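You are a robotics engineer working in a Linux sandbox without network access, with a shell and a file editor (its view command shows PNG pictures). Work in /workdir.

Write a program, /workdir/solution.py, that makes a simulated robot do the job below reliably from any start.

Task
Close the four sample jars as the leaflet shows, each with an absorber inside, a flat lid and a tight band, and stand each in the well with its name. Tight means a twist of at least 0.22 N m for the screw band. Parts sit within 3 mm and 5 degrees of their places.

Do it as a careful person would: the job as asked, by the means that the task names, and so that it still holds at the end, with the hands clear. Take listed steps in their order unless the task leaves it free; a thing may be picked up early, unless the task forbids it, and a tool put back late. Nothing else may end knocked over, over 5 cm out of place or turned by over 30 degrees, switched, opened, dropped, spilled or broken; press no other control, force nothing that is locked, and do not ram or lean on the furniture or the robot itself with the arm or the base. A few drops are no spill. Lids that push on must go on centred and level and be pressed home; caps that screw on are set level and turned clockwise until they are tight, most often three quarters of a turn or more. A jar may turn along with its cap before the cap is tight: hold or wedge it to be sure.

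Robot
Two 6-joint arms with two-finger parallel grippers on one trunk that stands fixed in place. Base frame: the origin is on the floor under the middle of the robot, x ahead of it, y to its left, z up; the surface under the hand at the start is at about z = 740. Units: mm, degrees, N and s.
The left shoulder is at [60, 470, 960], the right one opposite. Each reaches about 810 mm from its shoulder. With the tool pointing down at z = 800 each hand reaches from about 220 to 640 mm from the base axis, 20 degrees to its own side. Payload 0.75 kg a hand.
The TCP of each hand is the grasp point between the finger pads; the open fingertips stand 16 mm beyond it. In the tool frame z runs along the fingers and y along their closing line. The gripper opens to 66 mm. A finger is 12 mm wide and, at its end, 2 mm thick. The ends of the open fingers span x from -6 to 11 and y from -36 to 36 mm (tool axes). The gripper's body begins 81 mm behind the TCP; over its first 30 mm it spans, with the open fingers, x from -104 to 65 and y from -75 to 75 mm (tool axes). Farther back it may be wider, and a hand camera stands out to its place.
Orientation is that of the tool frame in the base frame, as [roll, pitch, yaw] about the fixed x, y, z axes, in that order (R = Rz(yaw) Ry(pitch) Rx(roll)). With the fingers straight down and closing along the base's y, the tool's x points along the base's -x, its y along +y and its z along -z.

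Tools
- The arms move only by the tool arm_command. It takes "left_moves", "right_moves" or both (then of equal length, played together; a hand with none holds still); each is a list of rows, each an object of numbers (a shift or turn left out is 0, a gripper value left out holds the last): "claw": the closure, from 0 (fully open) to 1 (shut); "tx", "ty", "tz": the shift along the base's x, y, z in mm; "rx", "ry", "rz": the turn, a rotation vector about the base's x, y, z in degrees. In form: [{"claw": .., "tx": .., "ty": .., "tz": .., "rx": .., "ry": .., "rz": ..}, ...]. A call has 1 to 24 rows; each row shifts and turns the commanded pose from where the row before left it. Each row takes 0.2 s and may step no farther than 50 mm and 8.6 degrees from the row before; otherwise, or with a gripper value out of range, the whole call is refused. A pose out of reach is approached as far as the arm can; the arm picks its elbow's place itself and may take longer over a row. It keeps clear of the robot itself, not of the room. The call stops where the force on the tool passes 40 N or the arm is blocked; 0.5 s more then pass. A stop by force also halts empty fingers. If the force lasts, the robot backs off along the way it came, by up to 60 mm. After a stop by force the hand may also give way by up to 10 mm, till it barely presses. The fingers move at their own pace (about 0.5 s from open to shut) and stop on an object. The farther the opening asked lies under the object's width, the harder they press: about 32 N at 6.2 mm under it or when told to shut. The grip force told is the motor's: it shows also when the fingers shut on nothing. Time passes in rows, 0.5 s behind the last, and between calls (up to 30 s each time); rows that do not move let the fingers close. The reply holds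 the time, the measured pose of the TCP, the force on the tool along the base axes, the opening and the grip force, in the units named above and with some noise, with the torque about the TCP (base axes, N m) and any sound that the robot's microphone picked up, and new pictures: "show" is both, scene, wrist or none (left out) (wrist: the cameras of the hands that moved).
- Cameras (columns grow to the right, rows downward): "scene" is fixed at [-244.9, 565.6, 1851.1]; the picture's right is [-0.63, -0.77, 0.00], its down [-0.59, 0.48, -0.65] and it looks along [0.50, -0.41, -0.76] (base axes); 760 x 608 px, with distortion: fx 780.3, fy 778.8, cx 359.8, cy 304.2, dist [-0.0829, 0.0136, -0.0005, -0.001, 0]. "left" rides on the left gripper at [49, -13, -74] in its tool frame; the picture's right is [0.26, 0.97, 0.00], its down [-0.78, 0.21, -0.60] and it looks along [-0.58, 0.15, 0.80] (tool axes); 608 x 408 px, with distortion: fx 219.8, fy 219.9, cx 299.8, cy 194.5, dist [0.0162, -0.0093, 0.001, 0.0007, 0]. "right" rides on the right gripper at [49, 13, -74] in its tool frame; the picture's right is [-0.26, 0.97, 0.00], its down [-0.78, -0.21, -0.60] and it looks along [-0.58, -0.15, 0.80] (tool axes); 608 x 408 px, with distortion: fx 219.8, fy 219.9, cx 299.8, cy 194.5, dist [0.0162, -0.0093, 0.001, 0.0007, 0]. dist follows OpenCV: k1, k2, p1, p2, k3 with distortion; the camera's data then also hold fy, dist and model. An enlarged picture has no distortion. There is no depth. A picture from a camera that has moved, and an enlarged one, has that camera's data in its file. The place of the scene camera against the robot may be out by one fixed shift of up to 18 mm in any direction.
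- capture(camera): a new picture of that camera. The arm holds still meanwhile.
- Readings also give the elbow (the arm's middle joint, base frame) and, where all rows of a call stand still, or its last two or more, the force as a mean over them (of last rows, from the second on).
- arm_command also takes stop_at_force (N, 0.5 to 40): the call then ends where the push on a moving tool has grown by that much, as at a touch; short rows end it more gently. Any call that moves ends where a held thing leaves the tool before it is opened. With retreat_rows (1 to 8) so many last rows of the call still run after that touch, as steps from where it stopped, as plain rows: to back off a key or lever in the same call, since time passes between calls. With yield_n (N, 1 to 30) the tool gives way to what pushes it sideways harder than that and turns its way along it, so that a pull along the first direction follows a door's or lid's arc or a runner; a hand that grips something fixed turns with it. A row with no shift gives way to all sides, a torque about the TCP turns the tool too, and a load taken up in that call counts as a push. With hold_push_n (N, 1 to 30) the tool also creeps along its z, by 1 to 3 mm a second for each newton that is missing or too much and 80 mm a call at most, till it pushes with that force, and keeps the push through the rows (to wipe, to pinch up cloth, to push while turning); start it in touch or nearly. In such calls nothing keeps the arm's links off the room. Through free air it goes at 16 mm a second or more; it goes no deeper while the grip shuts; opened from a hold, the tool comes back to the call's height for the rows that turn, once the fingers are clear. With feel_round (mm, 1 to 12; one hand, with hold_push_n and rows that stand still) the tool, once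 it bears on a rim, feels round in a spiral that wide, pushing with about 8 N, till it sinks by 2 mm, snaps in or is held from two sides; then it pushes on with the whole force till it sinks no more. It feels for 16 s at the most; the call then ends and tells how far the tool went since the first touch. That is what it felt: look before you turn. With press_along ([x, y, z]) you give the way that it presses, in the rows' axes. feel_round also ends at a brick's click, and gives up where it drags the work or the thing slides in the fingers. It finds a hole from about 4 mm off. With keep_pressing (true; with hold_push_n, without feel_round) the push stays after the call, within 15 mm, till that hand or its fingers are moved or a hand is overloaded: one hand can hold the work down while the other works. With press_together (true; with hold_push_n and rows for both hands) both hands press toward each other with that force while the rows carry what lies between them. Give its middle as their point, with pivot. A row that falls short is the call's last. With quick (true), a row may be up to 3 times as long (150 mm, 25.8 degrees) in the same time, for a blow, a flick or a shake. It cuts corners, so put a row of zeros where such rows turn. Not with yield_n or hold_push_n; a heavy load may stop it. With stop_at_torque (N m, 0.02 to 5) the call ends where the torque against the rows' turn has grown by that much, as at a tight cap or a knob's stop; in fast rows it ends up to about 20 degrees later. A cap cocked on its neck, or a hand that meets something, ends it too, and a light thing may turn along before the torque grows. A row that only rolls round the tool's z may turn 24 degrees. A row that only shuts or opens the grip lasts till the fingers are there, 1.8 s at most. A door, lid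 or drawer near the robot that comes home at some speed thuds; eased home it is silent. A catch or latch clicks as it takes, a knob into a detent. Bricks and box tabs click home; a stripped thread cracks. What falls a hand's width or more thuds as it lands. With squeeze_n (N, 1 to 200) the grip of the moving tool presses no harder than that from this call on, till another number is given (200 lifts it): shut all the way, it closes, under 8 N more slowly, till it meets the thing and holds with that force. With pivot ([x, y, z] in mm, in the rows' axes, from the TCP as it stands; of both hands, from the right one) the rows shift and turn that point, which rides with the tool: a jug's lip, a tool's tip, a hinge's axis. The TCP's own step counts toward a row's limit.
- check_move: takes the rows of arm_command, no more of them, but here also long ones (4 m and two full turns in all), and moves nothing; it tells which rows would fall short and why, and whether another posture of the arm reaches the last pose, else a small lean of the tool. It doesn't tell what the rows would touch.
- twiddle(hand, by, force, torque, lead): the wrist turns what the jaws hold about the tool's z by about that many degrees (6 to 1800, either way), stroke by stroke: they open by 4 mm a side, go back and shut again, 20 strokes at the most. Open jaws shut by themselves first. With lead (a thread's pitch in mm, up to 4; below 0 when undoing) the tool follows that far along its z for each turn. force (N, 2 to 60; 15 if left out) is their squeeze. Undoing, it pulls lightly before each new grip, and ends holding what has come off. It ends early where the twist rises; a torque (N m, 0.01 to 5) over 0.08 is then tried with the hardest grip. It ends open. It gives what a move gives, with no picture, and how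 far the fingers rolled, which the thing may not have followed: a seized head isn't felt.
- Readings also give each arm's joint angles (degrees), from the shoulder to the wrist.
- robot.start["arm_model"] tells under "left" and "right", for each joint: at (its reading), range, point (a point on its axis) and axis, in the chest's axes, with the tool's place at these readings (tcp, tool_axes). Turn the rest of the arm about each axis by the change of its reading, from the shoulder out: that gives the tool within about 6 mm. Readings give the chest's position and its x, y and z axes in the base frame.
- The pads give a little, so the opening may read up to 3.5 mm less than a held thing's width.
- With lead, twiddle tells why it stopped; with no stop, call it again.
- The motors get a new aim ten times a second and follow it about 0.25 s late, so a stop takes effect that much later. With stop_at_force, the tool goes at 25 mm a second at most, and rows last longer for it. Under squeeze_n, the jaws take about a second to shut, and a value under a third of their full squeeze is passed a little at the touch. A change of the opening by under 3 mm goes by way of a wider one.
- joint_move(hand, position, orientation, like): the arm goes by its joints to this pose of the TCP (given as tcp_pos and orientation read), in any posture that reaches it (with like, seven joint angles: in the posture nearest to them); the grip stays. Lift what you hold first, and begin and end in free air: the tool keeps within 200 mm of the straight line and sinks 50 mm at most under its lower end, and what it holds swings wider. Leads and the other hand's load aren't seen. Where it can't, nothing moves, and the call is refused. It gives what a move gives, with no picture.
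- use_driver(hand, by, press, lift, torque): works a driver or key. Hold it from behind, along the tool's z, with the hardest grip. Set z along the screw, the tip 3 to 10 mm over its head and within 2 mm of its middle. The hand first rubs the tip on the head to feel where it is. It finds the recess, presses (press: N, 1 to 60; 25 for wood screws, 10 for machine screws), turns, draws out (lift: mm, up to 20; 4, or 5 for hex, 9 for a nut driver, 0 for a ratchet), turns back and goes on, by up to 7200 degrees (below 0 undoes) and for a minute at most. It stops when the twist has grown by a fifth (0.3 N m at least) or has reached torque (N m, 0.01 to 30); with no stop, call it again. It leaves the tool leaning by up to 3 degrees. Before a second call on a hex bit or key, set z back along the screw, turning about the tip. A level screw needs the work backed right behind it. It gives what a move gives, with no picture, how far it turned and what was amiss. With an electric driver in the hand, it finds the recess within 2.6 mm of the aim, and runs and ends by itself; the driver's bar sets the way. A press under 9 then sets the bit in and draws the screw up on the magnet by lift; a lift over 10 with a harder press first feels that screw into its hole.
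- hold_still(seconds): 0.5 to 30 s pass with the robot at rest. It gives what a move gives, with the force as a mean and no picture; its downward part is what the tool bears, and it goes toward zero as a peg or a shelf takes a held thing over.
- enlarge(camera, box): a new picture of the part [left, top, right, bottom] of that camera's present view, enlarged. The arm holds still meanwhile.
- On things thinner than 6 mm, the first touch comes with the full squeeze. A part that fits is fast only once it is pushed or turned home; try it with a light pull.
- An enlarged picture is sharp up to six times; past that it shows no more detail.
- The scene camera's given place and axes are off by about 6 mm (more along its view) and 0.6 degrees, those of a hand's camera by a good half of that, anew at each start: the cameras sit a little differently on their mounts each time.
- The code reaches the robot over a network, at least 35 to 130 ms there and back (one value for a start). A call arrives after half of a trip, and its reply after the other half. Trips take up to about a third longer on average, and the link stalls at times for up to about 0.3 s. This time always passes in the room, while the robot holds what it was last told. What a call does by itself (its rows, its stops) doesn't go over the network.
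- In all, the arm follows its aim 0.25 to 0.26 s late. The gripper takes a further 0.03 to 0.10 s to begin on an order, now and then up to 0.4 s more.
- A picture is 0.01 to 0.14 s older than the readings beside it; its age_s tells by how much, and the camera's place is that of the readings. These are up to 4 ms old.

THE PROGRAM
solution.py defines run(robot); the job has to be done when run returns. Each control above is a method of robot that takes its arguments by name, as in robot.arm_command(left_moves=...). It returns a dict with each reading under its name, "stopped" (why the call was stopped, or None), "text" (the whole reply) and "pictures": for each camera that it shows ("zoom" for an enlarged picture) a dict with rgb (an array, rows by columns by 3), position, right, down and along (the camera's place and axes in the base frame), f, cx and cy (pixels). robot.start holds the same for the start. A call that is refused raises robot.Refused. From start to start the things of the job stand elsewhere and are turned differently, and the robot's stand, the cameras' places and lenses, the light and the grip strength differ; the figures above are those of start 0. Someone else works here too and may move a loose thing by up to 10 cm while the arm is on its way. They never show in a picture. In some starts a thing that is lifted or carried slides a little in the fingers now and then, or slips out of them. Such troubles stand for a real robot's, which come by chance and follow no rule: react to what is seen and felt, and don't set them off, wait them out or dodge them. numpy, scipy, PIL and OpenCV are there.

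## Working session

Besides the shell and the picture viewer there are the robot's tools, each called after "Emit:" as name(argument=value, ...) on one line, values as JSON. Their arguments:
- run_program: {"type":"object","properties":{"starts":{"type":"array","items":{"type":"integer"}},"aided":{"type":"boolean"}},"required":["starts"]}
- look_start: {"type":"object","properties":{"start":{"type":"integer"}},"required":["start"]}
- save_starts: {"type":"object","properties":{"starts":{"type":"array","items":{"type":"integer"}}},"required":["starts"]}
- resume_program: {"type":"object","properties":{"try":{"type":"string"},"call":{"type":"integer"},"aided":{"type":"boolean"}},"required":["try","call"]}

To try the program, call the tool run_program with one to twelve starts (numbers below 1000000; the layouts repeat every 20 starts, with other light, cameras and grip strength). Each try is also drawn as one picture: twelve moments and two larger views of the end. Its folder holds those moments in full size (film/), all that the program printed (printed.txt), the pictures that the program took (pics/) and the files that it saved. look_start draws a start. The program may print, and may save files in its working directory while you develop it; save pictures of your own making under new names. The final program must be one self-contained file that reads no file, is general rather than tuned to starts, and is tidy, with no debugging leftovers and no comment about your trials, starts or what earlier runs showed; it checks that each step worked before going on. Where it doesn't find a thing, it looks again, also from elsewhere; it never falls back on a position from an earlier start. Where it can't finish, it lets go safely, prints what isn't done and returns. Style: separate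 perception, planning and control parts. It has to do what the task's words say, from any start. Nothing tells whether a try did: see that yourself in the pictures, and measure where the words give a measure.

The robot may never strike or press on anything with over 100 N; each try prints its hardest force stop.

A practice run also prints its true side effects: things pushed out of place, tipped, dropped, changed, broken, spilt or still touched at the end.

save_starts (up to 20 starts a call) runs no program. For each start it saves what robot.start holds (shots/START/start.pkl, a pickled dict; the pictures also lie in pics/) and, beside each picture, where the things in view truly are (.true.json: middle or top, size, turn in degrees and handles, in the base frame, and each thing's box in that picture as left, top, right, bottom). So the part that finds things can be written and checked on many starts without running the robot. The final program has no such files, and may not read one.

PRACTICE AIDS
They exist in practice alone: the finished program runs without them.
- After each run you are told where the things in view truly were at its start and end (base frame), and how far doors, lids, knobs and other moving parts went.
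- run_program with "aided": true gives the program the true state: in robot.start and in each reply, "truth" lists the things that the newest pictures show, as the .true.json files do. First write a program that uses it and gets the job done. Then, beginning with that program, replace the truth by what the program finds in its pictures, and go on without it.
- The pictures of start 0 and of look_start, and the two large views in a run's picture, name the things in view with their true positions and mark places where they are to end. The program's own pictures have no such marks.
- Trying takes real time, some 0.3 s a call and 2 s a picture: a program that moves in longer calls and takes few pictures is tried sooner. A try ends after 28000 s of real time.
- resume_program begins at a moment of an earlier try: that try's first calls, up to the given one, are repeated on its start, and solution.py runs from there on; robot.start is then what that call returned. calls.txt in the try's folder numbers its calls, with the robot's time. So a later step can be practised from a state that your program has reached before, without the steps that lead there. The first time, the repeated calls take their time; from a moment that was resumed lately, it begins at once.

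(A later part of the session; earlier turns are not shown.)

```bash
cd /workdir; cat src/f_scout.py src/d_planning.py
```

```text
# ============================================================================= job

HAND_FOR = {"jar": "left", "sachet": "left", "lid": "right", "band": "right"}
UNDER = {"sachet": "jar", "lid": "jar", "band": "lid"}
SURVEY = {"left": [(310, 90), (600, 110), (600, 410), (440, 410), (290, 410)],
          "right": [(290, -290), (440, -110), (600, -290), (440, -340)]}


def need(option, trouble):
    """The choice of a (cost, choice) pair, if there is a usable one."""
    if not np.isfinite(option[0]):
        raise Setback(trouble)
    return option[1]


class Scout:
    """Knows where things are, and takes the hands' cameras to look."""

    def __init__(self, robot):
        self.arms = {hand: Arm(robot, hand, Body(robot.start, hand)) for hand in HANDS}
        self.bodies = {hand: arm.body for hand, arm in self.arms.items()}
        self.table, self.holder, self.home = Table(), None, None
        self.loose, self.stacks = [], {name: {} for name in WELLS}
        self.active = None

    def relief(self, leave_out=(), holder=True):
        """The heights of all, bar the things that stand at these points."""
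        things = self.loose + [thing for stack in self.stacks.values() for thing in stack.values()]
        things = [thing for thing in things if all(thing.apart(point) > 10 for point in leave_out)]
        return Relief(self.table, self.holder if holder else None, things)

    def use(self, hand):
        """That arm, with the other one out of its way."""
        if self.active not in (None, hand):
            self.rest(self.active)
        self.active = hand
        return self.arms[hand]

    def rest(self, hand):
        arm = self.arms[hand]
        arm.travel(pose(arm.chain.shoulder * [0, 1, 0] + [330, 0, 1000], tool_axes(0)), self.relief())

    def look(self, arm, target, half=None, distance=180.0, lean=0.0, turn=0.0):
        relief, heading = self.relief(), bearing(arm.body, target) + turn
        T = need(plan_view(arm.body, relief, target, distance, lean, heading, arm.held), "no place to look from")
        arm.travel(T, relief)
        return arm.past_load(arm.look(target, half))

    def calibrate(self):
        calibration = Calibration(self.bodies)
        for hand, arm in self.arms.items():
            self.rest(hand)
            for turn in range(0, 100, 25):
                view = arm.look(apply(arm.pose, [0, 0, TIP_Z]), 45.0)
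                view.free[:] = 1
                tips = find_fingertips(view, arm.pose, arm.width)
                if tips is not None:
                    calibration.add_fingertips(hand, view, tips)
                    break
                arm.move(arm.pose @ pose((0, 0, 10), rot_z(25)))
        calibration.solve()
        near, yaws = self.search_holder(4.0).position, range(0, 360, 6)
        for hand in HANDS:
            arm, tilt = self.use(hand), 4.0
            for T in calibration_views(arm.body, np.r_[near[:2], HOLDER_Z], 6):
                arm.travel(T, self.relief())
                view = arm.look()
                fit = find_holder(view, near, 20 * tilt, yaws, tilt) or find_holder(view, near, 130.0, tilt=4.0)
                if fit:
                    calibration.add_holder(hand, arm.q, view, fit, norm((fit.position - near)[:2]) > 10 * tilt)
                    calibration.solve()
                    self.holder, tilt = calibration.holder(), 2.0
                    near, yaws = self.holder[:3, 3], calibration.places[-1][2] + np.array([-8, 0, 8])
            if sum(sighting[0] == hand for sighting in calibration.sightings) < 4:
                raise Setback(f"the {hand} camera saw too little of the holder")
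        self.home = self.holder

    def search_holder(self, tilt):
        arm = self.use("left")
        for x, y in ((480, 70), (400, 70), (540, 0), (540, 170)):
            target = np.array([x, y, HOLDER_Z])
            fit = find_holder(self.look(arm, target, distance=340.0), target, 140.0, tilt=tilt)
            if fit:
                return fit
        raise Setback("the holder is not to be seen")

    def refit_holder(self, view, radius):
        """Bring the holder's place up to date from a picture that should show it within radius."""
        tops = [max(stack.values(), key=lambda thing: thing.top) for stack in self.stacks.values() if stack]
        fit = refit_loaded(view, self.holder, tops, radius)
        if fit:
            self.set_holder(pose(fit.position, rot_z(azimuth(fit.pose[:3, 0]))))
        return fit

    def glance(self, arm):
        """Bring the holder's place up to date from where the hand is."""
        return self.refit_holder(arm.past_load(arm.look()), 10.0)

    def set_holder(self, holder):
        for stack in self.stacks.values():
            stack.update({kind: thing.at(holder @ inv(self.holder) @ thing.pose) for kind, thing in stack.items()})
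        self.holder = holder

    def look_at_holder(self, arm):
        for turn, radius in ((0, 40.0), (40, 70.0), (-40, 120.0)):
            view = self.look(arm, self.holder[:3, 3], distance=210 + radius, turn=turn)
            if self.refit_holder(view, radius):
                return view
        raise Setback("the holder is not where it was")

    def look_in(self, arm, name, lean, turn=0.0):
        return self.look(arm, well(self.holder, name) + 34 * UP, 55.0, 170.0, lean, turn)

    def examine(self, arm, name, kinds):
        """What tops a well, as this hand sees it: a thing of the first of these kinds that is there, or None."""
        stack = self.stacks[name]
        for turn in (0, 45, -45):
            view = self.look_in(arm, name, 15 if "band" in kinds else 0, turn)
            self.glance(arm)
            for rank, kind in enumerate(kinds):
                thing = find_seated(view, kind, well(self.holder, name), name)
                if thing:
                    self.stacks[name] = {under: stack[under] for under in stack if under not in kinds[:rank]} | {kind: thing}
                    return thing
            if turn == 0:
                self.look_at_holder(arm)

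    def seat(self, name, kind):
        """Where a thing of this kind belongs, going by what it comes to lie on."""
        under = self.stacks[name].get(UNDER.get(kind))
        mouth = well(self.holder, name)
        return np.r_[(under.position if under else mouth)[:2], mouth[2] + SEATED.get(kind, 0.0)]

    def sits_well(self, name, thing, kind):
        """Whether what tops a well is of this kind and lies level at its height."""
        return bool(thing and thing.kind == kind and thing.tilt < 2.8 and thing.position[2] < self.seat(name, kind)[2] + 3)

    def note(self, thing, sure):
        """Enter a loose thing in the list, in place of an earlier or worse sighting of it."""
        same = [old for old in self.loose if old.kind == thing.kind and old.name == thing.name
                and (thing.name or old.apart(thing.position) < 25)]
        if sure or all(old.quality < thing.quality or old.apart(thing.position) > 35 for old in same):
            self.loose = [old for old in self.loose if old not in same] + [thing]

    def may_be(self, thing):
        """Whether a loose thing can be what and where it seems to be."""
        jars = [jar for jar in self.loose if jar.kind == "jar" and thing.kind != "jar"]
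        others = jars + [old for old in self.loose if thing.kind == "sachet" and old.kind != "sachet"]
        others += [old for old in self.loose if (thing.kind, old.kind) == ("lid", "band") and old.quality > thing.quality - 0.1]
        others += [jar for stack in self.stacks.values() for jar in stack.values()]
        cell = self.table.cells(thing.position)
        return (self.table.heights[cell] < BOARD_Z + 15 and all(old.apart(thing.position) > 40 for old in others)
                and not self.table.hull(holder_corners(self.holder))[cell]
                and not (thing.kind == "jar" and self.stacks[thing.name])
                and (thing.kind != "sachet" or self.table.boards[cell]))

    def take_in(self, view, radius=300.0):
        """Note all loose things that a wide picture shows."""
        x, y = view.camera[:2, 3] + (40, 0)
        found = spot_jars(view, np.array([x, y, 781.0]), radius)
        found += find_bands(view, np.array([x, y, 762.0]), radius)
        found += find_lids(view, np.array([x, y, 768.3]), radius, STANDING["lid"][:1])
        found += [mark.at(shifted(mark.pose, 8 * UP)) for mark in spot_sachets(view, np.array([x, y, 760.0]), radius)]
        for thing in found:
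            if self.may_be(thing):
                self.note(thing, False)

    def survey(self, hands=HANDS, shift=(0, 0)):
        views = []
        for hand in hands:
            arm = self.use(hand)
            for point in SURVEY[hand]:
                target, side = np.r_[np.add(point, shift), 750.0], np.sign(arm.chain.shoulder[1])
                views.append(self.look(arm, target, distance=340.0, turn=-15 * side - bearing(arm.body, target)))
        if not self.table.boards.any():
            for view in views:
                self.table.add(view)
            self.table.read(self.holder)
        for view in views:
            self.take_in(view)

    def known(self, kind, name=None):
        return [thing for thing in self.loose if thing.kind == kind and thing.name == name]

    def inspect(self, arm, thing):
        """A close look at a loose thing. If it is not there, the neighbourhood is looked over instead."""
        lean = {"jar": 0, "lid": 0, "band": 15, "sachet": 20}[thing.kind]
        facing = wrap(azimuth(-thing.pose[:3, 0]) - bearing(arm.body, thing.position)) if thing.kind == "sachet" else 0
        for turn in (0, 30):
            view = self.look(arm, thing.position, 60.0, lean=lean, turn=facing + turn)
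            seen = find_near(view, thing.kind, thing.position, 30.0, thing.name)
            if seen:
                break
        self.loose = [old for old in self.loose if old is not thing]
        if seen:
            self.note(seen, True)
        else:
            self.take_in(self.look(arm, thing.position, distance=320.0))
            self.loose = [old for old in self.loose if old.kind != thing.kind or old.apart(thing.position) > 20]
        return seen


# ======================================================================== planning

GAZE = (300.0, 100.0)  # the middle of what a hand's camera sees clear of the fingers
GAZE_PAST = (300.0, 58.0)  # the same, clear of a held lid or band as well
OPEN = 66.0
TRANSIT_Z = 838.0  # above everything that stands on the table, bar the leaflet

# How each kind is held: the opening before, the squeeze, the height on the thing that meets which depth of
# the tool and within how much, the openings that show a good hold, and the leans against its axis to choose from.
Grip = namedtuple("Grip", "opening squeeze height depth tall widths leans")
GRIPS = {"jar": Grip(OPEN, 200, 2.7, 9.0, 2.0, (48.5, 58.5), range(-32, 33, 8)),
         "sachet": Grip(40.0, 10, 1.0, 11.0, 1.2, (20.0, 29.0), range(20, 36, 5)),
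         "lid": Grip(OPEN, 10, -1.0, 13.3, 0.6, (47.0, 54.0), range(-8, 41, 6)),
         "band": Grip(OPEN, 25, -4.0, 12.0, 1.0, (55.0, 60.5), range(-8, 41, 6))}
# A sachet is let go on a slant, so that it falls flat; this is its pose about the point that is aimed.
SLANT = pose(R=rot([0, 35, 0])) @ pose([0, 0, 8])


def hand_points(opening):
    """Points on the outside of the fingers and of the gripper's body, in the tool frame."""
    sections = [(16, -4, 10.5, 2.5), (8, -5.5, 12, 6), (-5, -9.5, 14, 11), (-20, -14, 17, 18), (-40, -20, 23, 45)]
    fingers = [[x, side * (opening / 2 + y), z] for z, front, back, thickness in sections
               for x in np.linspace(front, back, 3) for y in np.linspace(0, thickness, 3) for side in (-1, 1)]
    return np.array(fingers + [[x, y, -81] for x in np.linspace(-104, 65, 7) for y in np.linspace(-75, 75, 7)])


OPEN_HAND = hand_points(OPEN)


def well(holder, name):
    return apply(holder, [*WELLS[name], 0])


def holder_corners(holder, margin=0.0):
    return apply(holder, [[x * (HOLDER_SIZE[0] / 2 + margin), y * (HOLDER_SIZE[1] / 2 + margin), 0]
                          for x in (-1, 1) for y in (-1, 1)])


class Relief:
    """The height of whatever stands on each spot of the table."""

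    def __init__(self, table, holder, things):
        self.table, self.heights = table, table.heights.copy()
        solids = [(thing.hull(), thing.top) for thing in things]
        for corners, top in solids + ([] if holder is None else [(holder_corners(holder), HOLDER_Z)]):
            under = table.hull(corners)
            self.heights[under] = np.maximum(self.heights[under], top)
        self.close, self.wide = (cv2.dilate(self.heights, table.disc(margin)) for margin in (2.1, 8.1))

    def room(self, points, heights=None):
        """How far the lowest of these points is above what lies under or beside it."""
        return (points[:, 2] - (self.wide if heights is None else heights)[self.table.cells(points)]).min()

    def crowding(self, points):
        """A cost for coming near things; infinite for running into them."""
        room = self.room(points, self.close)
        return np.inf if room < -2 else max(0, 2 - room) + min(max(0, -self.room(points)), 10) / 6


def strain(body, T):
    """How awkward the arm's posture is at T; infinite where it should not go."""
    if body.chain.span(T) > 596:
        return np.inf
    q = body.joints(T)
    room = np.minimum(q - body.chain.limits[:, 0], body.chain.limits[:, 1] - q)
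    if q[4] < 14 or room.min() < 6 or abs(q[3]) > 100:
        return np.inf
    return (max(0, 55 - q[2]) / 15) ** 2 + (max(0, 40 - q[4]) / 20) ** 2 + (q[3] / 90) ** 2 + (q[5] / 150) ** 2


def cheapest(options):
    """The first of least cost among (cost, choice) pairs."""
    return min(options, key=lambda option: option[0], default=(np.inf, None))


def bearing(body, point):
    return azimuth(point - body.chain.shoulder)


def drawn_in(body, T, span=592.0):
    """T, moved toward the shoulder if its wrist would be farther from it than span."""
    wrist = apply(T, body.chain.wrist_in_tool) - body.chain.shoulder
    excess = norm(wrist[:2]) - math.sqrt(max(span ** 2 - wrist[2] ** 2, 300.0 ** 2))
    return shifted(T, -max(excess, 0) * np.r_[unit(wrist[:2]), 0])


def plan_route(body, relief, start, goal, solid):
    """Poses over start and goal, and any between, that take the tool's solid points clear of all."""
    def raised(T, floor):
        lift = floor - apply(T, solid)[:, 2].min()
        return drawn_in(body, shifted(T, lift * UP)) if lift > 0 else T

    def shortfall(route):
        joints = [body.joints(T) for T in route]
        points = np.vstack([apply(body.tool(a + f * (b - a)), solid) for a, b in zip(joints, joints[1:])
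                            for f in np.linspace(0.1, 0.9, 7)])
        return max(0, TRANSIT_Z - 6 - points[:, 2].min(), 8 - relief.room(points))

    options = []
    for floor in TRANSIT_Z + np.array([0, 20, 45]):
        first, last = raised(start, floor), raised(goal, floor)
        hub = raised(drawn_in(body, body.tool((body.joints(first) + body.joints(last)) / 2), 460.0), floor + 20)
        for route in ([first, last], [first, hub, last]):
            options.append((shortfall(route), route))
            if options[-1][0] == 0:
                return route
    return cheapest(options)[1]


def gazing(body, target, R, distance, pixel=GAZE):
    """The tool pose with axes R whose camera sees target at that pixel and distance."""
    ray = unit(np.r_[(pixel - body.lens.centre) / body.lens.focal, 1])
    return pose(target - R @ apply(body.mount, ray * distance), R)


def plan_view(body, relief, target, distance, lean, heading, held=None):
    """A tool pose for a clear look at target, as near this lean and heading as the arm likes."""
    options, solid = [], np.vstack([OPEN_HAND] + ([held.hull()] if held else []))
    for turn in range(-90, 91, 30):
        for more in range(-24, 41, 8):
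            T = gazing(body, target, tool_axes(heading + turn, lean + more), distance, GAZE_PAST if held else GAZE)
            sight = target + np.outer([45, 60, 75, 90], unit(apply(T, body.mount[:3, 3]) - target))
            if relief.room(apply(T, solid)) > 10:
                options.append(((more / 10) ** 2 + (turn / 70) ** 2 + 4 * (relief.room(sight) < 0) + strain(body, T), T))
    return cheapest(options)


def calibration_views(body, holder, count):
    """Views of the holder with the joints set as differently as may be."""
    found = []
    for distance in (230, 300):
        for turn in (-70, -35, 0, 35, 70):
            for lean in (-10, 10, 30, 50):
                for side in (-25, 0, 25):
                    R = rot_z(bearing(body, holder)) @ rot([side, 0, 0]) @ tool_axes(0, lean) @ rot_z(turn)
                    T = gazing(body, holder, R, distance)
                    points = apply(T, OPEN_HAND)
                    if points[:, 2].min() > 870 and points[:, 0].max() < holder[0] + 160 and strain(body, T) < 2.5:
                        found.append((body.joints(T) * [2, 1, 1, 0.7, 1, 0.5], T))
    chosen = [min(found, key=lambda f: strain(body, f[1]))]
    while len(chosen) < count:
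        chosen.append(max(found, key=lambda f: min(norm(f[0] - c[0]) for c in chosen)))
    route = [chosen.pop(0)]
    while chosen:
        route.append(chosen.pop(int(np.argmin([norm(c[0] - route[-1][0]) for c in chosen]))))
    return [T for _, T in route]


def grasp_pose(thing, heading, lean):
    grip, R = GRIPS[thing.kind], thing.pose[:3, :3] @ tool_axes(heading, lean)
    return pose(apply(thing.pose, [0, 0, grip.height]) - R @ [PAD_X, 0, grip.depth], R)


def hover_height(thing):
    """How far a grasp must be drawn back for the fingertips to be well clear of the thing."""
    return 18.0 + thing.above - GRIPS[thing.kind].height


def carried_frame(held):
    """The frame, in the tool's, that is to be level over the goal when a held thing is let go."""
    return held.pose @ inv(SLANT) if held.kind == "sachet" else held.pose


def levelled(T, held, goal):
    """The tool pose near T that has the held thing level at goal."""
    frame = carried_frame(held)
    R = rot_between((T @ frame)[:3, 2], UP) @ T[:3, :3]
    return pose(goal - R @ frame[:3, 3], R)


def plan_release(body, relief, held, goal):
    """The best tool pose in which to let a held thing go at goal."""
    hand, options = hand_points(GRIPS[held.kind].opening), []
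    for spin in range(0, 360, 15):
        T = pose(goal, rot_z(spin)) @ inv(carried_frame(held))
        cost = strain(body, T) if body.chain.span(shifted(T, 25 * UP)) < 596 else np.inf
        if np.isfinite(cost):
            options.append((cost + relief.crowding(apply(T, hand)), T))
    return cheapest(options)


def plan_grasp(body, relief, thing, goal):
    """The best grasp of a thing from which it can be let go at goal."""
    grip, hand, options = GRIPS[thing.kind], hand_points(GRIPS[thing.kind].opening), []
    back, sideways = hover_height(thing) * thing.axis, 0.3 if thing.tilt > 14 else 0.05
    for lean in grip.leans:
        held = thing.at(inv(grasp_pose(thing, 180, lean)) @ thing.pose)
        later = plan_release(body, relief, held, goal)[0] + (0 if thing.kind == "sachet" else (lean / 30) ** 2)
        for heading in ([180] if thing.kind == "sachet" else range(0, 360, 15)) if np.isfinite(later) else []:
            T = grasp_pose(thing, heading, lean)
            points = apply(T, hand)
            cost = relief.crowding(np.vstack([points, points + back / 2, points + back]))
            if np.isfinite(cost) and body.chain.span(shifted(T, back)) < 596:
                options.append((later + cost + strain(body, T) + (T[2, 1] / sideways) ** 2, T))
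    return cheapest(options)


def corridor(table, holder, place, margin):
    """The cells that the holder sweeps on its way to place."""
    return table.hull(np.vstack([holder_corners(holder, margin), holder_corners(place, margin)]))


def in_the_way(table, holder, place, things):
    """The things that the holder would meet, or that would be hard to grasp beside it afterwards."""
    swept = corridor(table, holder, place, 0.0) | corridor(table, shifted(holder, 0.3 * (place - holder)[:3, 3]), place, 16.0)
    return [thing for thing in things if thing.kind != "sachet" and swept[table.cells(thing.hull())].any()]


def reach_cost(bodies, holder):
    """How hard it is for the left hand to stand upright over each well, and the right to lean over it."""
    left, right = (max(norm((well(holder, name) - bodies[hand].chain.shoulder)[:2]) for name in WELLS) for hand in HANDS)
    return np.inf if left > 582 or right > 715 else (max(0, left - 550) / 14) ** 2 + (max(0, right - 675) / 18) ** 2


def plan_working_place(bodies, table, holder, things):
    """Where the holder should stand for both hands to reach its wells."""
    options = [(reach_cost(bodies, holder), holder)]
    for x in range(340, 451, 10):
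        for y in range(20, 131, 10):
            place = pose((x, y, holder[2, 3]), holder[:3, :3])
            cost = reach_cost(bodies, place) + 1 + norm((place - holder)[:2, 3]) / 100 + (max(0, 385 - x) / 20) ** 2
            if cost < cheapest(options)[0]:
                cost += 0.03 * (corridor(table, holder, place, 7.0) & table.boards).sum()
                options.append((cost + 0.4 * len(in_the_way(table, holder, place, things)), place))
    return cheapest(options)[1]


def plan_drag(body, relief, holder, shift):
    """A grasp of the wood between two wells by which to draw the holder along."""
    hand, options = hand_points(52.0), []
    for pair in (("tomato", "spinach"), ("pumpkin", "beet"), ("tomato", "pumpkin"), ("spinach", "beet")):
        a, b = (well(holder, name) for name in pair)
        middle = (a + b) / 2 - 2 * UP
        askew = angle_between(middle - holder[:3, 3], shift)
        for heading in azimuth(a - b) + np.array([-90, 90]):
            for lean in range(0, 31, 10):
                R = tool_axes(heading, lean)
                T = pose(middle - R @ [PAD_X, 0, 9], R)
                cost = sum(strain(body, shifted(T, way)) for way in (30 * UP, shift)) / 2
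                cost += sum(relief.crowding(apply(shifted(T, f * shift), hand)) for f in (0, 0.5, 1))
                options.append((cost + (askew / 60) ** 2 + (lean / 30) ** 2, T))
    return cheapest(options)


def plan_push(body, relief, holder, home):
    """Where to set both open fingertips against a side of the holder, and how to move them, to bring it nearer home."""
    way, options = (home - holder)[:3, 3] * [1, 1, 0], []
    for axis in (0, 1):
        inward = holder[:3, axis] * np.sign(holder[:3, axis] @ way)
        along = rot_z(np.clip(angle_about(UP, inward, way), -18, 18)) @ inward
        shift = along * min(along @ way, 80.0)
        touch = holder[:3, 3] - along * (HOLDER_SIZE[axis] / 2 + 4.5) / (along @ inward) - 9 * UP
        for lean in range(0, 31, 5):
            R = tool_axes(azimuth(inward), lean)
            T = pose(touch - 10 * inward - R @ [0, 0, TIP_Z], R)
            end = shifted(T, 10 * inward + shift)
            cost = strain(body, T) + strain(body, end) + relief.crowding(apply(T, OPEN_HAND)) + ((lean - 12) / 12) ** 2
            options.append((cost + norm(way - shift) / 5, (T, end)))
    return cheapest(options)


def plan_parking(body, relief, thing, barred=None):
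    """A free, flat spot in easy reach, as the point where the thing's origin will be."""
    table, options = relief.table, []
    highest = cv2.dilate(relief.heights, np.ones((51, 51)))
    allowed = True if barred is None else cv2.dilate(barred.astype(np.uint8), np.ones((45, 45))) == 0
    for surface, z in ((table.wood, TABLE_Z), (table.boards, BOARD_Z)):
        flat = cv2.blur(surface.astype(np.float32), (39, 39)) > 0.97
        free = flat & (highest <= z + 0.1) & allowed
        for x, y in table.xy[::8, ::8][free[::8, ::8]]:
            reach = norm((x, y) - body.chain.shoulder[:2])
            if 300 < reach < 540:
                spot = np.array([x, y, z + thing.below])
                options.append((thing.apart(spot) / 200 + ((reach - 450) / 80) ** 2, spot))
    return cheapest(options)
```

```bash
cd /workdir; cat src/b_things.py
```

```text
# A jar's origin is the middle of its filling's top; a lid's or band's the middle of its top face;
# a sachet's lies behind the middle of its stripe, with x out of the printed face. z is up through the thing.
# For each kind: its radius, and how far it reaches below and above its origin.
EXTENT = {"jar": (28.0, 34.3, 23.7), "lid": (26.2, 4.6, 0.0), "band": (29.5, 14.0, 0.0), "sachet": (15.0, 22.0, 6.0)}
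STRIPE_Z = 768.0
SEATED = {"jar": 18.3, "lid": 43.2, "band": 50.0}  # heights over a well's mouth; the band's before it is turned
# The heights at which things stand on the table or a board; their height and tilt on a board's edge.
STANDING = {"jar": (774.3, 789.3), "band": (753.7, 768.7), "lid": (768.3, 759.6, 744.6), "sachet": (STRIPE_Z,)}
LEANING = {"jar": (782.0, 25.0), "band": (763.0, 21.0)}
# Ways to come to rest beside the seat: so far aside, so much higher, and so tilted (the side it lies toward up).
ASKEW = {"jar": [(4, 0, 0), (4, 3, 7), (8, 7, 12)],
         "lid": [(2, 0, 0), (5, 2, 7.3), (2, 1.8, 4.4), (9, 2, 8)],
         "band": [(2, 0, 0), (2, -3.5, 0), (-1.5, 3, 8), (-4, 3, 9), (2, 7, 0), (-6, 3, 17), (-10, 0, 29)]}
JAR_PROFILE = [(25.2, 23.7), (28.0, 8.7), (28.0, -12.0), (28.0, -33.3)]  # radius and height
SUNK_PROFILE = [(25.2, 23.7), (28.0, 8.7), (28.0, -2.0), (28.0, -12.0), (28.0, -18.0)]  # down to a well's mouth
LID_PROFILE = [(26.15, 0.0), (26.15, -1.6)]
BAND_PROFILE = [(28.7, 0.0), (29.5, -13.7)]
FILLING_RADIUS, MOUTH_RADIUS, BAND_HOLE = 24.7, 22.0, 21.55
RIMS = {"jar": (), "lid": (26.15,), "band": (BAND_HOLE, 28.7)}  # the plainly seen circles on top of each
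FILLING_TINT = {"tomato": (0.82, 0.35), "spinach": (-0.34, 0.63), "pumpkin": (0.36, 0.9), "beet": (0.72, -0.46)}
LID_EDGE_STEP = unit([-0.2, -0.5, -0.85])  # from a lid's face to its brown edge
BAND_TINT, WOOD_TINT, WHITE_TINT = (0.12, 0.37), (0.22, 0.35), (0.02, 0.05)


class Thing:
    """A jar, lid, band or sachet where it was seen. Only jars have a name."""

    def __init__(self, kind, T, name=None, quality=0.0):
        self.kind, self.pose, self.name, self.quality = kind, T, name, quality
        self.position, self.axis = T[:3, 3], T[:3, 2]
        self.radius, self.below, self.above = EXTENT[kind]
        self.tilt = angle_between(self.axis, UP)
        self.top = self.position[2] + self.above + self.radius * np.sin(np.radians(self.tilt))

    def at(self, T):
        return Thing(self.kind, T, self.name, self.quality)

    def apart(self, point):
        return norm(self.position[:2] - point[:2])

    def hull(self):
        """Points round its foot and its top."""
        return apply(self.pose, [[x * self.radius, y * self.radius, z] for z in (-self.below, self.above)
                                 for x, y in circle_outline((0, 0, 0), 1.0, ANY, 12)[:, :2]])


def hide_thing(view, thing):
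    """Mark what a thing covers in a picture as hidden; a band may be seen through."""
    if thing.kind != "band":
        return view.hide(thing.hull(), 1.5)
    section = np.array([[BAND_HOLE, 0, 0], [BAND_HOLE, 0, -3], [29.5, 0, 0], [29.5, 0, -14], [27, 0, -14]])
    for turn in range(0, 360, 12):
        view.hide(apply(thing.pose, np.vstack([section @ rot_z(turn + more).T for more in (0, 12)])), 0.8)


def ray_radius(outline, eye, z):
    """How far from the axis the lines of sight to an outline's points pass the height z."""
    points = outline[:, :3]
    return np.linalg.norm((points + (eye - points) * (z - points[:, 2:]) / (eye[2] - points[:, 2:]))[:, :2], axis=1)


def silhouette(profile, eye):
    """The parts of a stack of circles that form its outer contour as seen from eye."""
    parts = []
    for radius, z in profile:
        circle = circle_outline((0, 0, z), radius, ANY, 90)
        parts.append(circle[np.all([ray_radius(circle, eye, h) > r + 0.15 for r, h in profile if h != z], 0)])
    return parts


def thing_outline(thing, view, sunk=False):
    """The edges that a round thing shows. sunk: it is a jar that stands in a well."""
    eye = apply(inv(thing.pose), view.camera[:3, 3])
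    if thing.kind == "lid":
        side = silhouette(LID_PROFILE, eye)[1]
        face = circle_outline((0, 0, 0), LID_PROFILE[0][0], ANY, 90)
        face[face[:, 6:8] @ unit(eye[:2]) > 0.5, 9:] = LID_EDGE_STEP
        return np.vstack([face, side[::2]])
    if thing.kind == "band":
        return np.vstack([circle_outline((0, 0, 0), r, ANY, 90) for r in (BAND_HOLE, BAND_PROFILE[0][0])]
                         + silhouette(BAND_PROFILE, eye)[1:])
    red, blue = np.subtract(FILLING_TINT[thing.name], (0.12, 0.2)) * [1, -1]
    filling = circle_outline((0, 0, 0), FILLING_RADIUS, unit((red + blue) / 3 - np.array([red, 0, blue])), 120)
    clear = (ray_radius(filling, eye, 23.7) < MOUTH_RADIUS) & (ray_radius(filling, eye, 13.0) < MOUTH_RADIUS + 0.5)
    return np.vstack((silhouette(SUNK_PROFILE, eye)[:-1] if sunk else silhouette(JAR_PROFILE, eye)) + [filling[clear]])


def fit_thing(view, guess, reach, shift, tilt, sunk=False):
    """A round thing moved from guess onto the picture; it may be shift mm and tilt degrees off."""
    thing, spread = guess, np.r_[np.broadcast_to(shift, 3), tilt, tilt, 0.01]
    for reach in (reach, max(1.0, reach / 3)):
        fit = fit_outline(view, thing_outline(thing, view, sunk), thing.pose, reach, spread, guess.pose)
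        thing = thing.at(fit.pose)
    thing.quality = fit.count / max(fit.seen.sum(), 0.6 * len(fit.seen))
    return thing


def guess_at(view, spot, z, axis, depth):
    """A thing at height z, with this axis, that would be spotted where spot is: depth mm under its origin."""
    eye = view.camera[:3, 3]
    point = eye + (spot.position - eye) * (z - depth * axis[2] - eye[2]) / (spot.position[2] - eye[2])
    if spot.kind == "jar" and depth == 0:  # the neck hides the near side of the filling's top
        sight = unit(eye - point)
        point = point + 9.0 * (sight / max(sight @ axis, 0.6) - axis)
    return spot.at(pose(point + depth * axis, rot_between(UP, axis)))


def fit_lying(view, spot, heights, depth=0.0):
    """Fit a spotted thing: level at one of these heights, or else leaning on a board's edge."""
    best = best_of(fit_thing(view, guess_at(view, spot, z, UP, depth), 3.0, (8, 8, 2), 0.3) for z in heights)
    if best.quality > 0.85 or spot.kind not in LEANING:
        return best
    z, tilt = LEANING[spot.kind]
    guesses = [guess_at(view, spot, z, rot(rot_z(turn) @ [tilt, 0, 0])[:, 2], depth) for turn in range(0, 360, 30)]
    leaning = best_of(fit_thing(view, guess, 3.5, (8, 8, 4), 5.0) for guess in guesses)
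    if leaning.quality < 0.85:
        leaning = refit(view, leaning, (8, 8, 4), 5.0) or leaning
    return leaning if leaning.tilt > 12 and leaning.quality > best.quality + 0.03 else best


def best_of(things):
    return max(things, key=lambda thing: thing.quality, default=None)


def like(colours, tint, within):
    """Where log colours have about this tint and are not black."""
    return (np.linalg.norm(chroma(colours) - tint, axis=-1) < within) & (colours.max(-1) > np.log(45))


def is_white(colours):
    return (colours[..., 0] - colours[..., 2] < 0.3) & like(colours, WHITE_TINT, 0.3) & (colours.min(-1) > np.log(80))


def ring_kernel(inner, outer, cell):
    steps = np.arange(-int(outer / cell) - 1, int(outer / cell) + 2) * cell
    spots = steps[None] + 1j * steps[:, None]
    ring = (np.abs(spots) >= inner) & (np.abs(spots) <= outer)
    return (ring / ring.sum()).astype(np.float32), np.angle(spots)


def disc(radius, cell):
    return (ring_kernel(0, radius, cell)[0] > 0).astype(np.uint8)


def share(mask, inner, outer, cell):
    """For each cell of a map, the share of a ring round it that lies in mask."""
    return cv2.filter2D(mask.astype(np.float32), -1, ring_kernel(inner, outer, cell)[0], borderType=cv2.BORDER_CONSTANT)


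def edge_field(colours, seen, faint):
    """The edges of a picture as complex numbers of size up to 1, whose angle is twice that of the gradient."""
    channels = np.dstack([colours.mean(2), 2 * chroma(colours)])
    field = ((cv2.Sobel(channels, -1, 1, 0) + 1j * cv2.Sobel(channels, -1, 0, 1)) ** 2).sum(2)
    field *= cv2.erode(seen.astype(np.uint8), np.ones((3, 3))) / (np.abs(field) + faint ** 2)
    return field.real.astype(np.float32), field.imag.astype(np.float32)


def roundness(colours, seen, radius, cell):
    """For each cell of a map, how much of a circle round it runs along an edge."""
    ring, angle = ring_kernel(radius - 1.2, radius + 1.2, cell)
    return sum(cv2.filter2D(part, -1, ring * wave(2 * angle), borderType=cv2.BORDER_CONSTANT)
               for part, wave in zip(edge_field(colours, seen, 0.15 * cell), (np.cos, np.sin)))


def peaks(score, points, least, most):
    """The points of a map where score peaks above least, best first."""
    found, score = [], score.copy()
    while len(found) < most and score.max() > least:
        found.append(points.reshape(-1, 3)[score.argmax()])
        score[np.linalg.norm(points - found[-1], axis=2) < 30] = 0
    return found


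def map_around(view, centre, radius):
    """A level map for things within radius of centre: cell, points, colours, seen, and where to look."""
    cell = 1.5 if radius > 100 else 1.0
    points, colours, seen = view.ground(centre, radius + 32, cell)
    return cell, points, colours, seen, np.linalg.norm(points - centre, axis=2) < radius


def spot_jars(view, centre, radius, gaps=6.2):
    """Rough places of the jars near centre, from the colour of their fillings. gaps: mm of glass edges to bridge."""
    cell, points, colours, seen, near = map_around(view, centre, radius + 10)
    found = []
    for name, tint in FILLING_TINT.items():
        mask = cv2.morphologyEx((like(colours, tint, 0.27) & seen).astype(np.uint8), cv2.MORPH_CLOSE, disc(gaps / 2, cell))
        mask = cv2.morphologyEx(mask, cv2.MORPH_OPEN, disc(9, cell))
        score = share(mask, 0, 25, cell) * near * mask
        if score.max() > 0.3:
            patches = cv2.connectedComponents(mask)[1]
            found.append(Thing("jar", pose(points[patches == patches.flat[score.argmax()]].mean(0)), name, score.max()))
    return found


def find_jars(view, centre, radius, heights=STANDING["jar"]):
    found = []
    for gaps, depth in ((0.0, 0.0), (6.2, 13.0), (6.2, 6.0)):  # by the filling's top, else by all of it
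        sure = {jar.name for jar in found if jar.quality > 0.85}
        found += [fit_lying(view, spot, heights, depth) for spot in spot_jars(view, centre, radius, gaps) if spot.name not in sure]
    found = [best_of(jar for jar in found if jar.name == name) for name in WELLS]
    return [jar for jar in found if jar and jar.quality > 0.68]


def tinted(view, thing, radius, tint, within):
    """Whether the top of a thing, at this radius, has about this tint."""
    pixels = view.project(apply(thing.pose, circle_outline((0, 0, 0), radius, ANY, 24)[:, :3]))
    pixels = pixels[view.shows(pixels)]
    return len(pixels) > 0 and like(view.sample(view.log, pixels[None]), tint, within).mean() > 0.6


def looks_right(view, thing):
    """Whether a fitted round thing has the colour of its kind."""
    if thing.kind == "jar":
        return filling_map(view, thing, 23.0)[0].sum() > 150 / 0.5 ** 2
    return tinted(view, thing, *{"lid": (22.5, WHITE_TINT, 0.2), "band": (25.2, BAND_TINT, 0.22)}[thing.kind])


def find_lids(view, centre, radius, heights=STANDING["lid"]):
    cell, points, colours, seen, near = map_around(view, centre, radius)
    score = roundness(colours, seen, 26.0, cell) * share(like(colours, WHITE_TINT, 0.2), 0, 20, cell) * near
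    found = [fit_lying(view, Thing("lid", pose(point)), heights) for point in peaks(score, points, 0.25, 6)]
    return [lid for lid in found if lid.quality > 0.7 and looks_right(view, lid)]


def find_bands(view, centre, radius, heights=STANDING["band"]):
    cell, points, colours, seen, near = map_around(view, centre, radius)
    score = roundness(colours, seen, 21.6, cell) + roundness(colours, seen, 28.75, cell)
    score *= share(like(colours, BAND_TINT, 0.2), 23, 27, cell) * near / 2
    found = [fit_lying(view, Thing("band", pose(point)), heights) for point in peaks(score, points, 0.16, 6)]
    return [band for band in found if band.quality > 0.62 and looks_right(view, band)]


def blobs(mask, points):
    """Each patch of a map's mask as its middle, its long direction, its length and its width."""
    count, labels, stats, _ = cv2.connectedComponentsWithStats(mask.astype(np.uint8))
    for label in range(1, count):
        if stats[label, cv2.CC_STAT_AREA] >= 10:
            patch = points[labels == label]
            spread, axes = np.linalg.eigh(np.cov(patch[:, :2].T))
            yield patch.mean(0), np.r_[axes[:, 1], 0], *np.sqrt(12 * np.abs(spread[::-1]))


def sachet_at(middle, along, behind=0.0):
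    """An upright sachet, so many mm behind a line; its printed face is to the robot."""
    facing = cross(UP, along) * np.sign(along[1])
    return Thing("sachet", pose(middle - behind * facing, rot_z(azimuth(facing))), quality=0.8)


def spot_sachets(view, centre, radius):
    """Rough places of the sachets near centre, from the dark marks that they make on their board."""
    cell, points, colours, seen, near = map_around(view, centre, radius)
    light = colours.mean(2)
    dark = cv2.morphologyEx(light, cv2.MORPH_BLACKHAT, np.ones((int(15 / cell),) * 2)) > 0.3
    dark &= (share(is_white(colours) & seen, 20, 26, cell) > 0.6) & seen & near
    return [sachet_at(middle, along) for middle, along, length, width in blobs(dark, points)
            if 20 < length < 42 and width < 18]


def find_sachets(view, centre, radius, heights=STANDING["sachet"]):
    """Upright sachets near centre, by the red stripe on their white face."""
    points, colours, seen = view.ground(np.r_[centre[:2], heights[0]], radius + 14, 0.4)
    red = cv2.morphologyEx(((chroma(colours)[..., 0] > 0.4) & seen).astype(np.uint8), cv2.MORPH_OPEN, np.ones((2, 2)))
    return [sachet_at(middle, along, 3.0) for middle, along, length, width in blobs(red, points)
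            if 18 < length < 27 and width < 7]


FINDERS = {"jar": find_jars, "sachet": find_sachets, "lid": find_lids, "band": find_bands}


def find_near(view, kind, point, radius, name=None, heights=None):
    """The thing of this kind and name that is nearest to point, within radius, or None."""
    heights = heights or STANDING[kind]
    found = FINDERS[kind](view, np.r_[point[:2], np.mean(heights[:2])], radius, heights)
    found = [thing for thing in found if thing.name == name and thing.apart(point) < radius]
    return min(found, key=lambda thing: thing.apart(point), default=None)


def refit(view, thing, shift, tilt):
    """A thing fitted anew where it is expected, or None if it is not there."""
    if thing.kind == "sachet":
        return find_near(view, "sachet", thing.position, 10.0)
    seen = fit_thing(view, thing, 1.5, shift, tilt)
    if seen.quality < 0.85:
        guesses = [thing.at(shifted(thing.pose, rot_z(turn) @ [3.0, 0, 0])) for turn in range(0, 360, 60)]
        seen = best_of([seen] + [fit_thing(view, guess, 2.5, shift, tilt) for guess in guesses])
    return seen if seen.quality > 0.6 else None


def find_held(view, tool, held):
    """A held round thing in the tool frame, or None. It may have slid, or swung about the closing line."""
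    seen = refit(view, held.at(tool @ held.pose), 3.0, 3.0)
    if seen is None or seen.quality < 0.8:
        pads = pose([PAD_X, 0, 12])
        guesses = [held.at(shifted(tool @ pads @ pose(R=rot([0, swing, 0])) @ inv(pads) @ held.pose, -slide * UP))
                   for slide in range(0, 21 if held.kind == "jar" else 9, 4) for swing in (-24, -12, 0, 12, 24)]
        seen = best_of([seen] * bool(seen) + [fit_thing(view, guess, 3.0, 3.0, 5.0) for guess in guesses])
        seen = refit(view, seen, 3.0, 5.0)
    return seen and seen.at(inv(tool) @ seen.pose)


def find_seated(view, kind, mouth, name):
    """The jar in a well, or the lid or band on that jar, even if it lies askew; None if there is none."""
    sunk = kind == "jar"
    level = Thing(kind, pose(mouth + SEATED[kind] * UP), name if sunk else None)
    good, least, lowest = {"jar": (0.7, 0.5, -3.0), "lid": (0.96, 0.8, -3.0), "band": (0.93, 0.62, -7.0)}[kind]

    def fits(aside, up, tilt):
        shift = (3, 3, 0.05 if sunk and not tilt else 2 + bool(aside))
        guesses = [pose(level.position + rot_z(turn) @ [aside, 0, up], rot(rot_z(turn) @ [0, -tilt, 0]))
                   for turn in range(0, 360, 30 if tilt else 60 if aside else 360)]
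        return [fit_thing(view, level.at(T), 2.5, shift, 0.3 * (not sunk) + 0.05 + tilt / 6, sunk) for T in guesses]

    best = best_of(fits(0, 0, 0) + (fits(1.5, 0, 0) if sunk else []))
    for aside, up, tilt in ASKEW[kind]:
        if best.quality < good:
            other = best_of(fits(aside, up, tilt))
            best = other if other.quality > best.quality + (0 if not tilt else 0.12 if sunk else 0.03) else best
    found = best.quality > least and best.position[2] - level.position[2] > lowest and looks_right(view, best)
    return best if found else None


def loaded_outline(view, holder, tops):
    """What shows of the holder's outline with these things topping its wells, and their own rims."""
    eye, clear, rims = apply(inv(holder), view.camera[:3, 3]), np.ones(len(HOLDER_OUTLINE), bool), []
    for top in tops:
        centre = apply(inv(holder), top.position) + top.above * UP
        foot = centre * [1, 1, 0]
        for z in np.linspace(0, centre[2], 5):
            clear &= ray_radius(HOLDER_OUTLINE[:, :3] - foot, eye - foot, z) > 31.5
        rims += [circle_outline(centre, radius, ANY, 30) for radius in RIMS[top.kind]]
    return np.vstack([HOLDER_OUTLINE[clear]] + rims)


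def likely_poses(view, outline, T, radius):
    """The few poses within radius of T, and turned a little, in which an outline best runs along edges."""
    field = cv2.GaussianBlur(np.dstack(edge_field(view.log, view.free, 0.3)), (0, 0), 1.8 * view.scale(T[:3, 3]))
    steps = np.arange(-int(radius / 3), int(radius / 3) + 1) * 3.0
    shifts, found = np.array([(x, y, 0) for x in steps for y in steps if norm((x, y)) <= radius]), []
    for turn in range(-24, 25, 3):
        turned = T @ pose(R=rot_z(turn))
        points = apply(turned, outline[::2, :3]) + shifts[:, None]
        pixels = view.project(points)
        along = view.project(points + outline[::2, 3:6] @ turned[:3, :3].T) - pixels
        edges = view.sample(field, pixels) @ [1, 1j] * np.exp(-2j * np.angle(along @ [1, 1j]))
        score = -(edges.real * view.shows(pixels)).sum(1)
        found.append((score.max(), shifted(turned, shifts[score.argmax()])))
    return [guess for _, guess in sorted(found, key=lambda f: -f[0])[:4]]


def refit_loaded(view, holder, tops, radius):
    """The holder's top (a Fit) within radius of where it stood with these things topping its wells, or None."""
    def fit_from(guess, reach):
        outline = loaded_outline(view, guess, [top.at(guess @ inv(holder) @ top.pose) for top in tops])
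        return fit_outline(view, outline, guess, reach, [8, 8, 2, 0.4, 0.4, 4])

    fit = max((fit_from(holder, reach) for reach in (3.0, 7.0)), key=lambda fit: fit.count)
    if fit.support > 0.72 and fit.count > 60:
        return fit
    guesses = likely_poses(view, loaded_outline(view, holder, tops), holder, radius)
    fit = max([fit] + [fit_from(guess, 3.0) for guess in guesses], key=lambda fit: fit.count)
    return fit if fit.count > 60 and fit.support > max(0.55, 0.8 - fit.count / 1000) else None


def filling_map(view, jar, radius):
    """Where the middle of a jar's filling shows its own colour, and where another, in cells of 0.5 mm."""
    points, colours, seen = view.ground(jar.position + 4 * UP, radius, 0.5)
    middle = seen & (np.linalg.norm(points[..., :2] - jar.position[:2], axis=2) < radius)
    own = like(colours, FILLING_TINT[jar.name], 0.33)
    return middle & own, middle & ~own


def covered_filling(view, jar):
    """The area of a jar's filling, in mm2, that something hides."""
    return filling_map(view, jar, 19.0)[1].sum() * 0.5 ** 2
```

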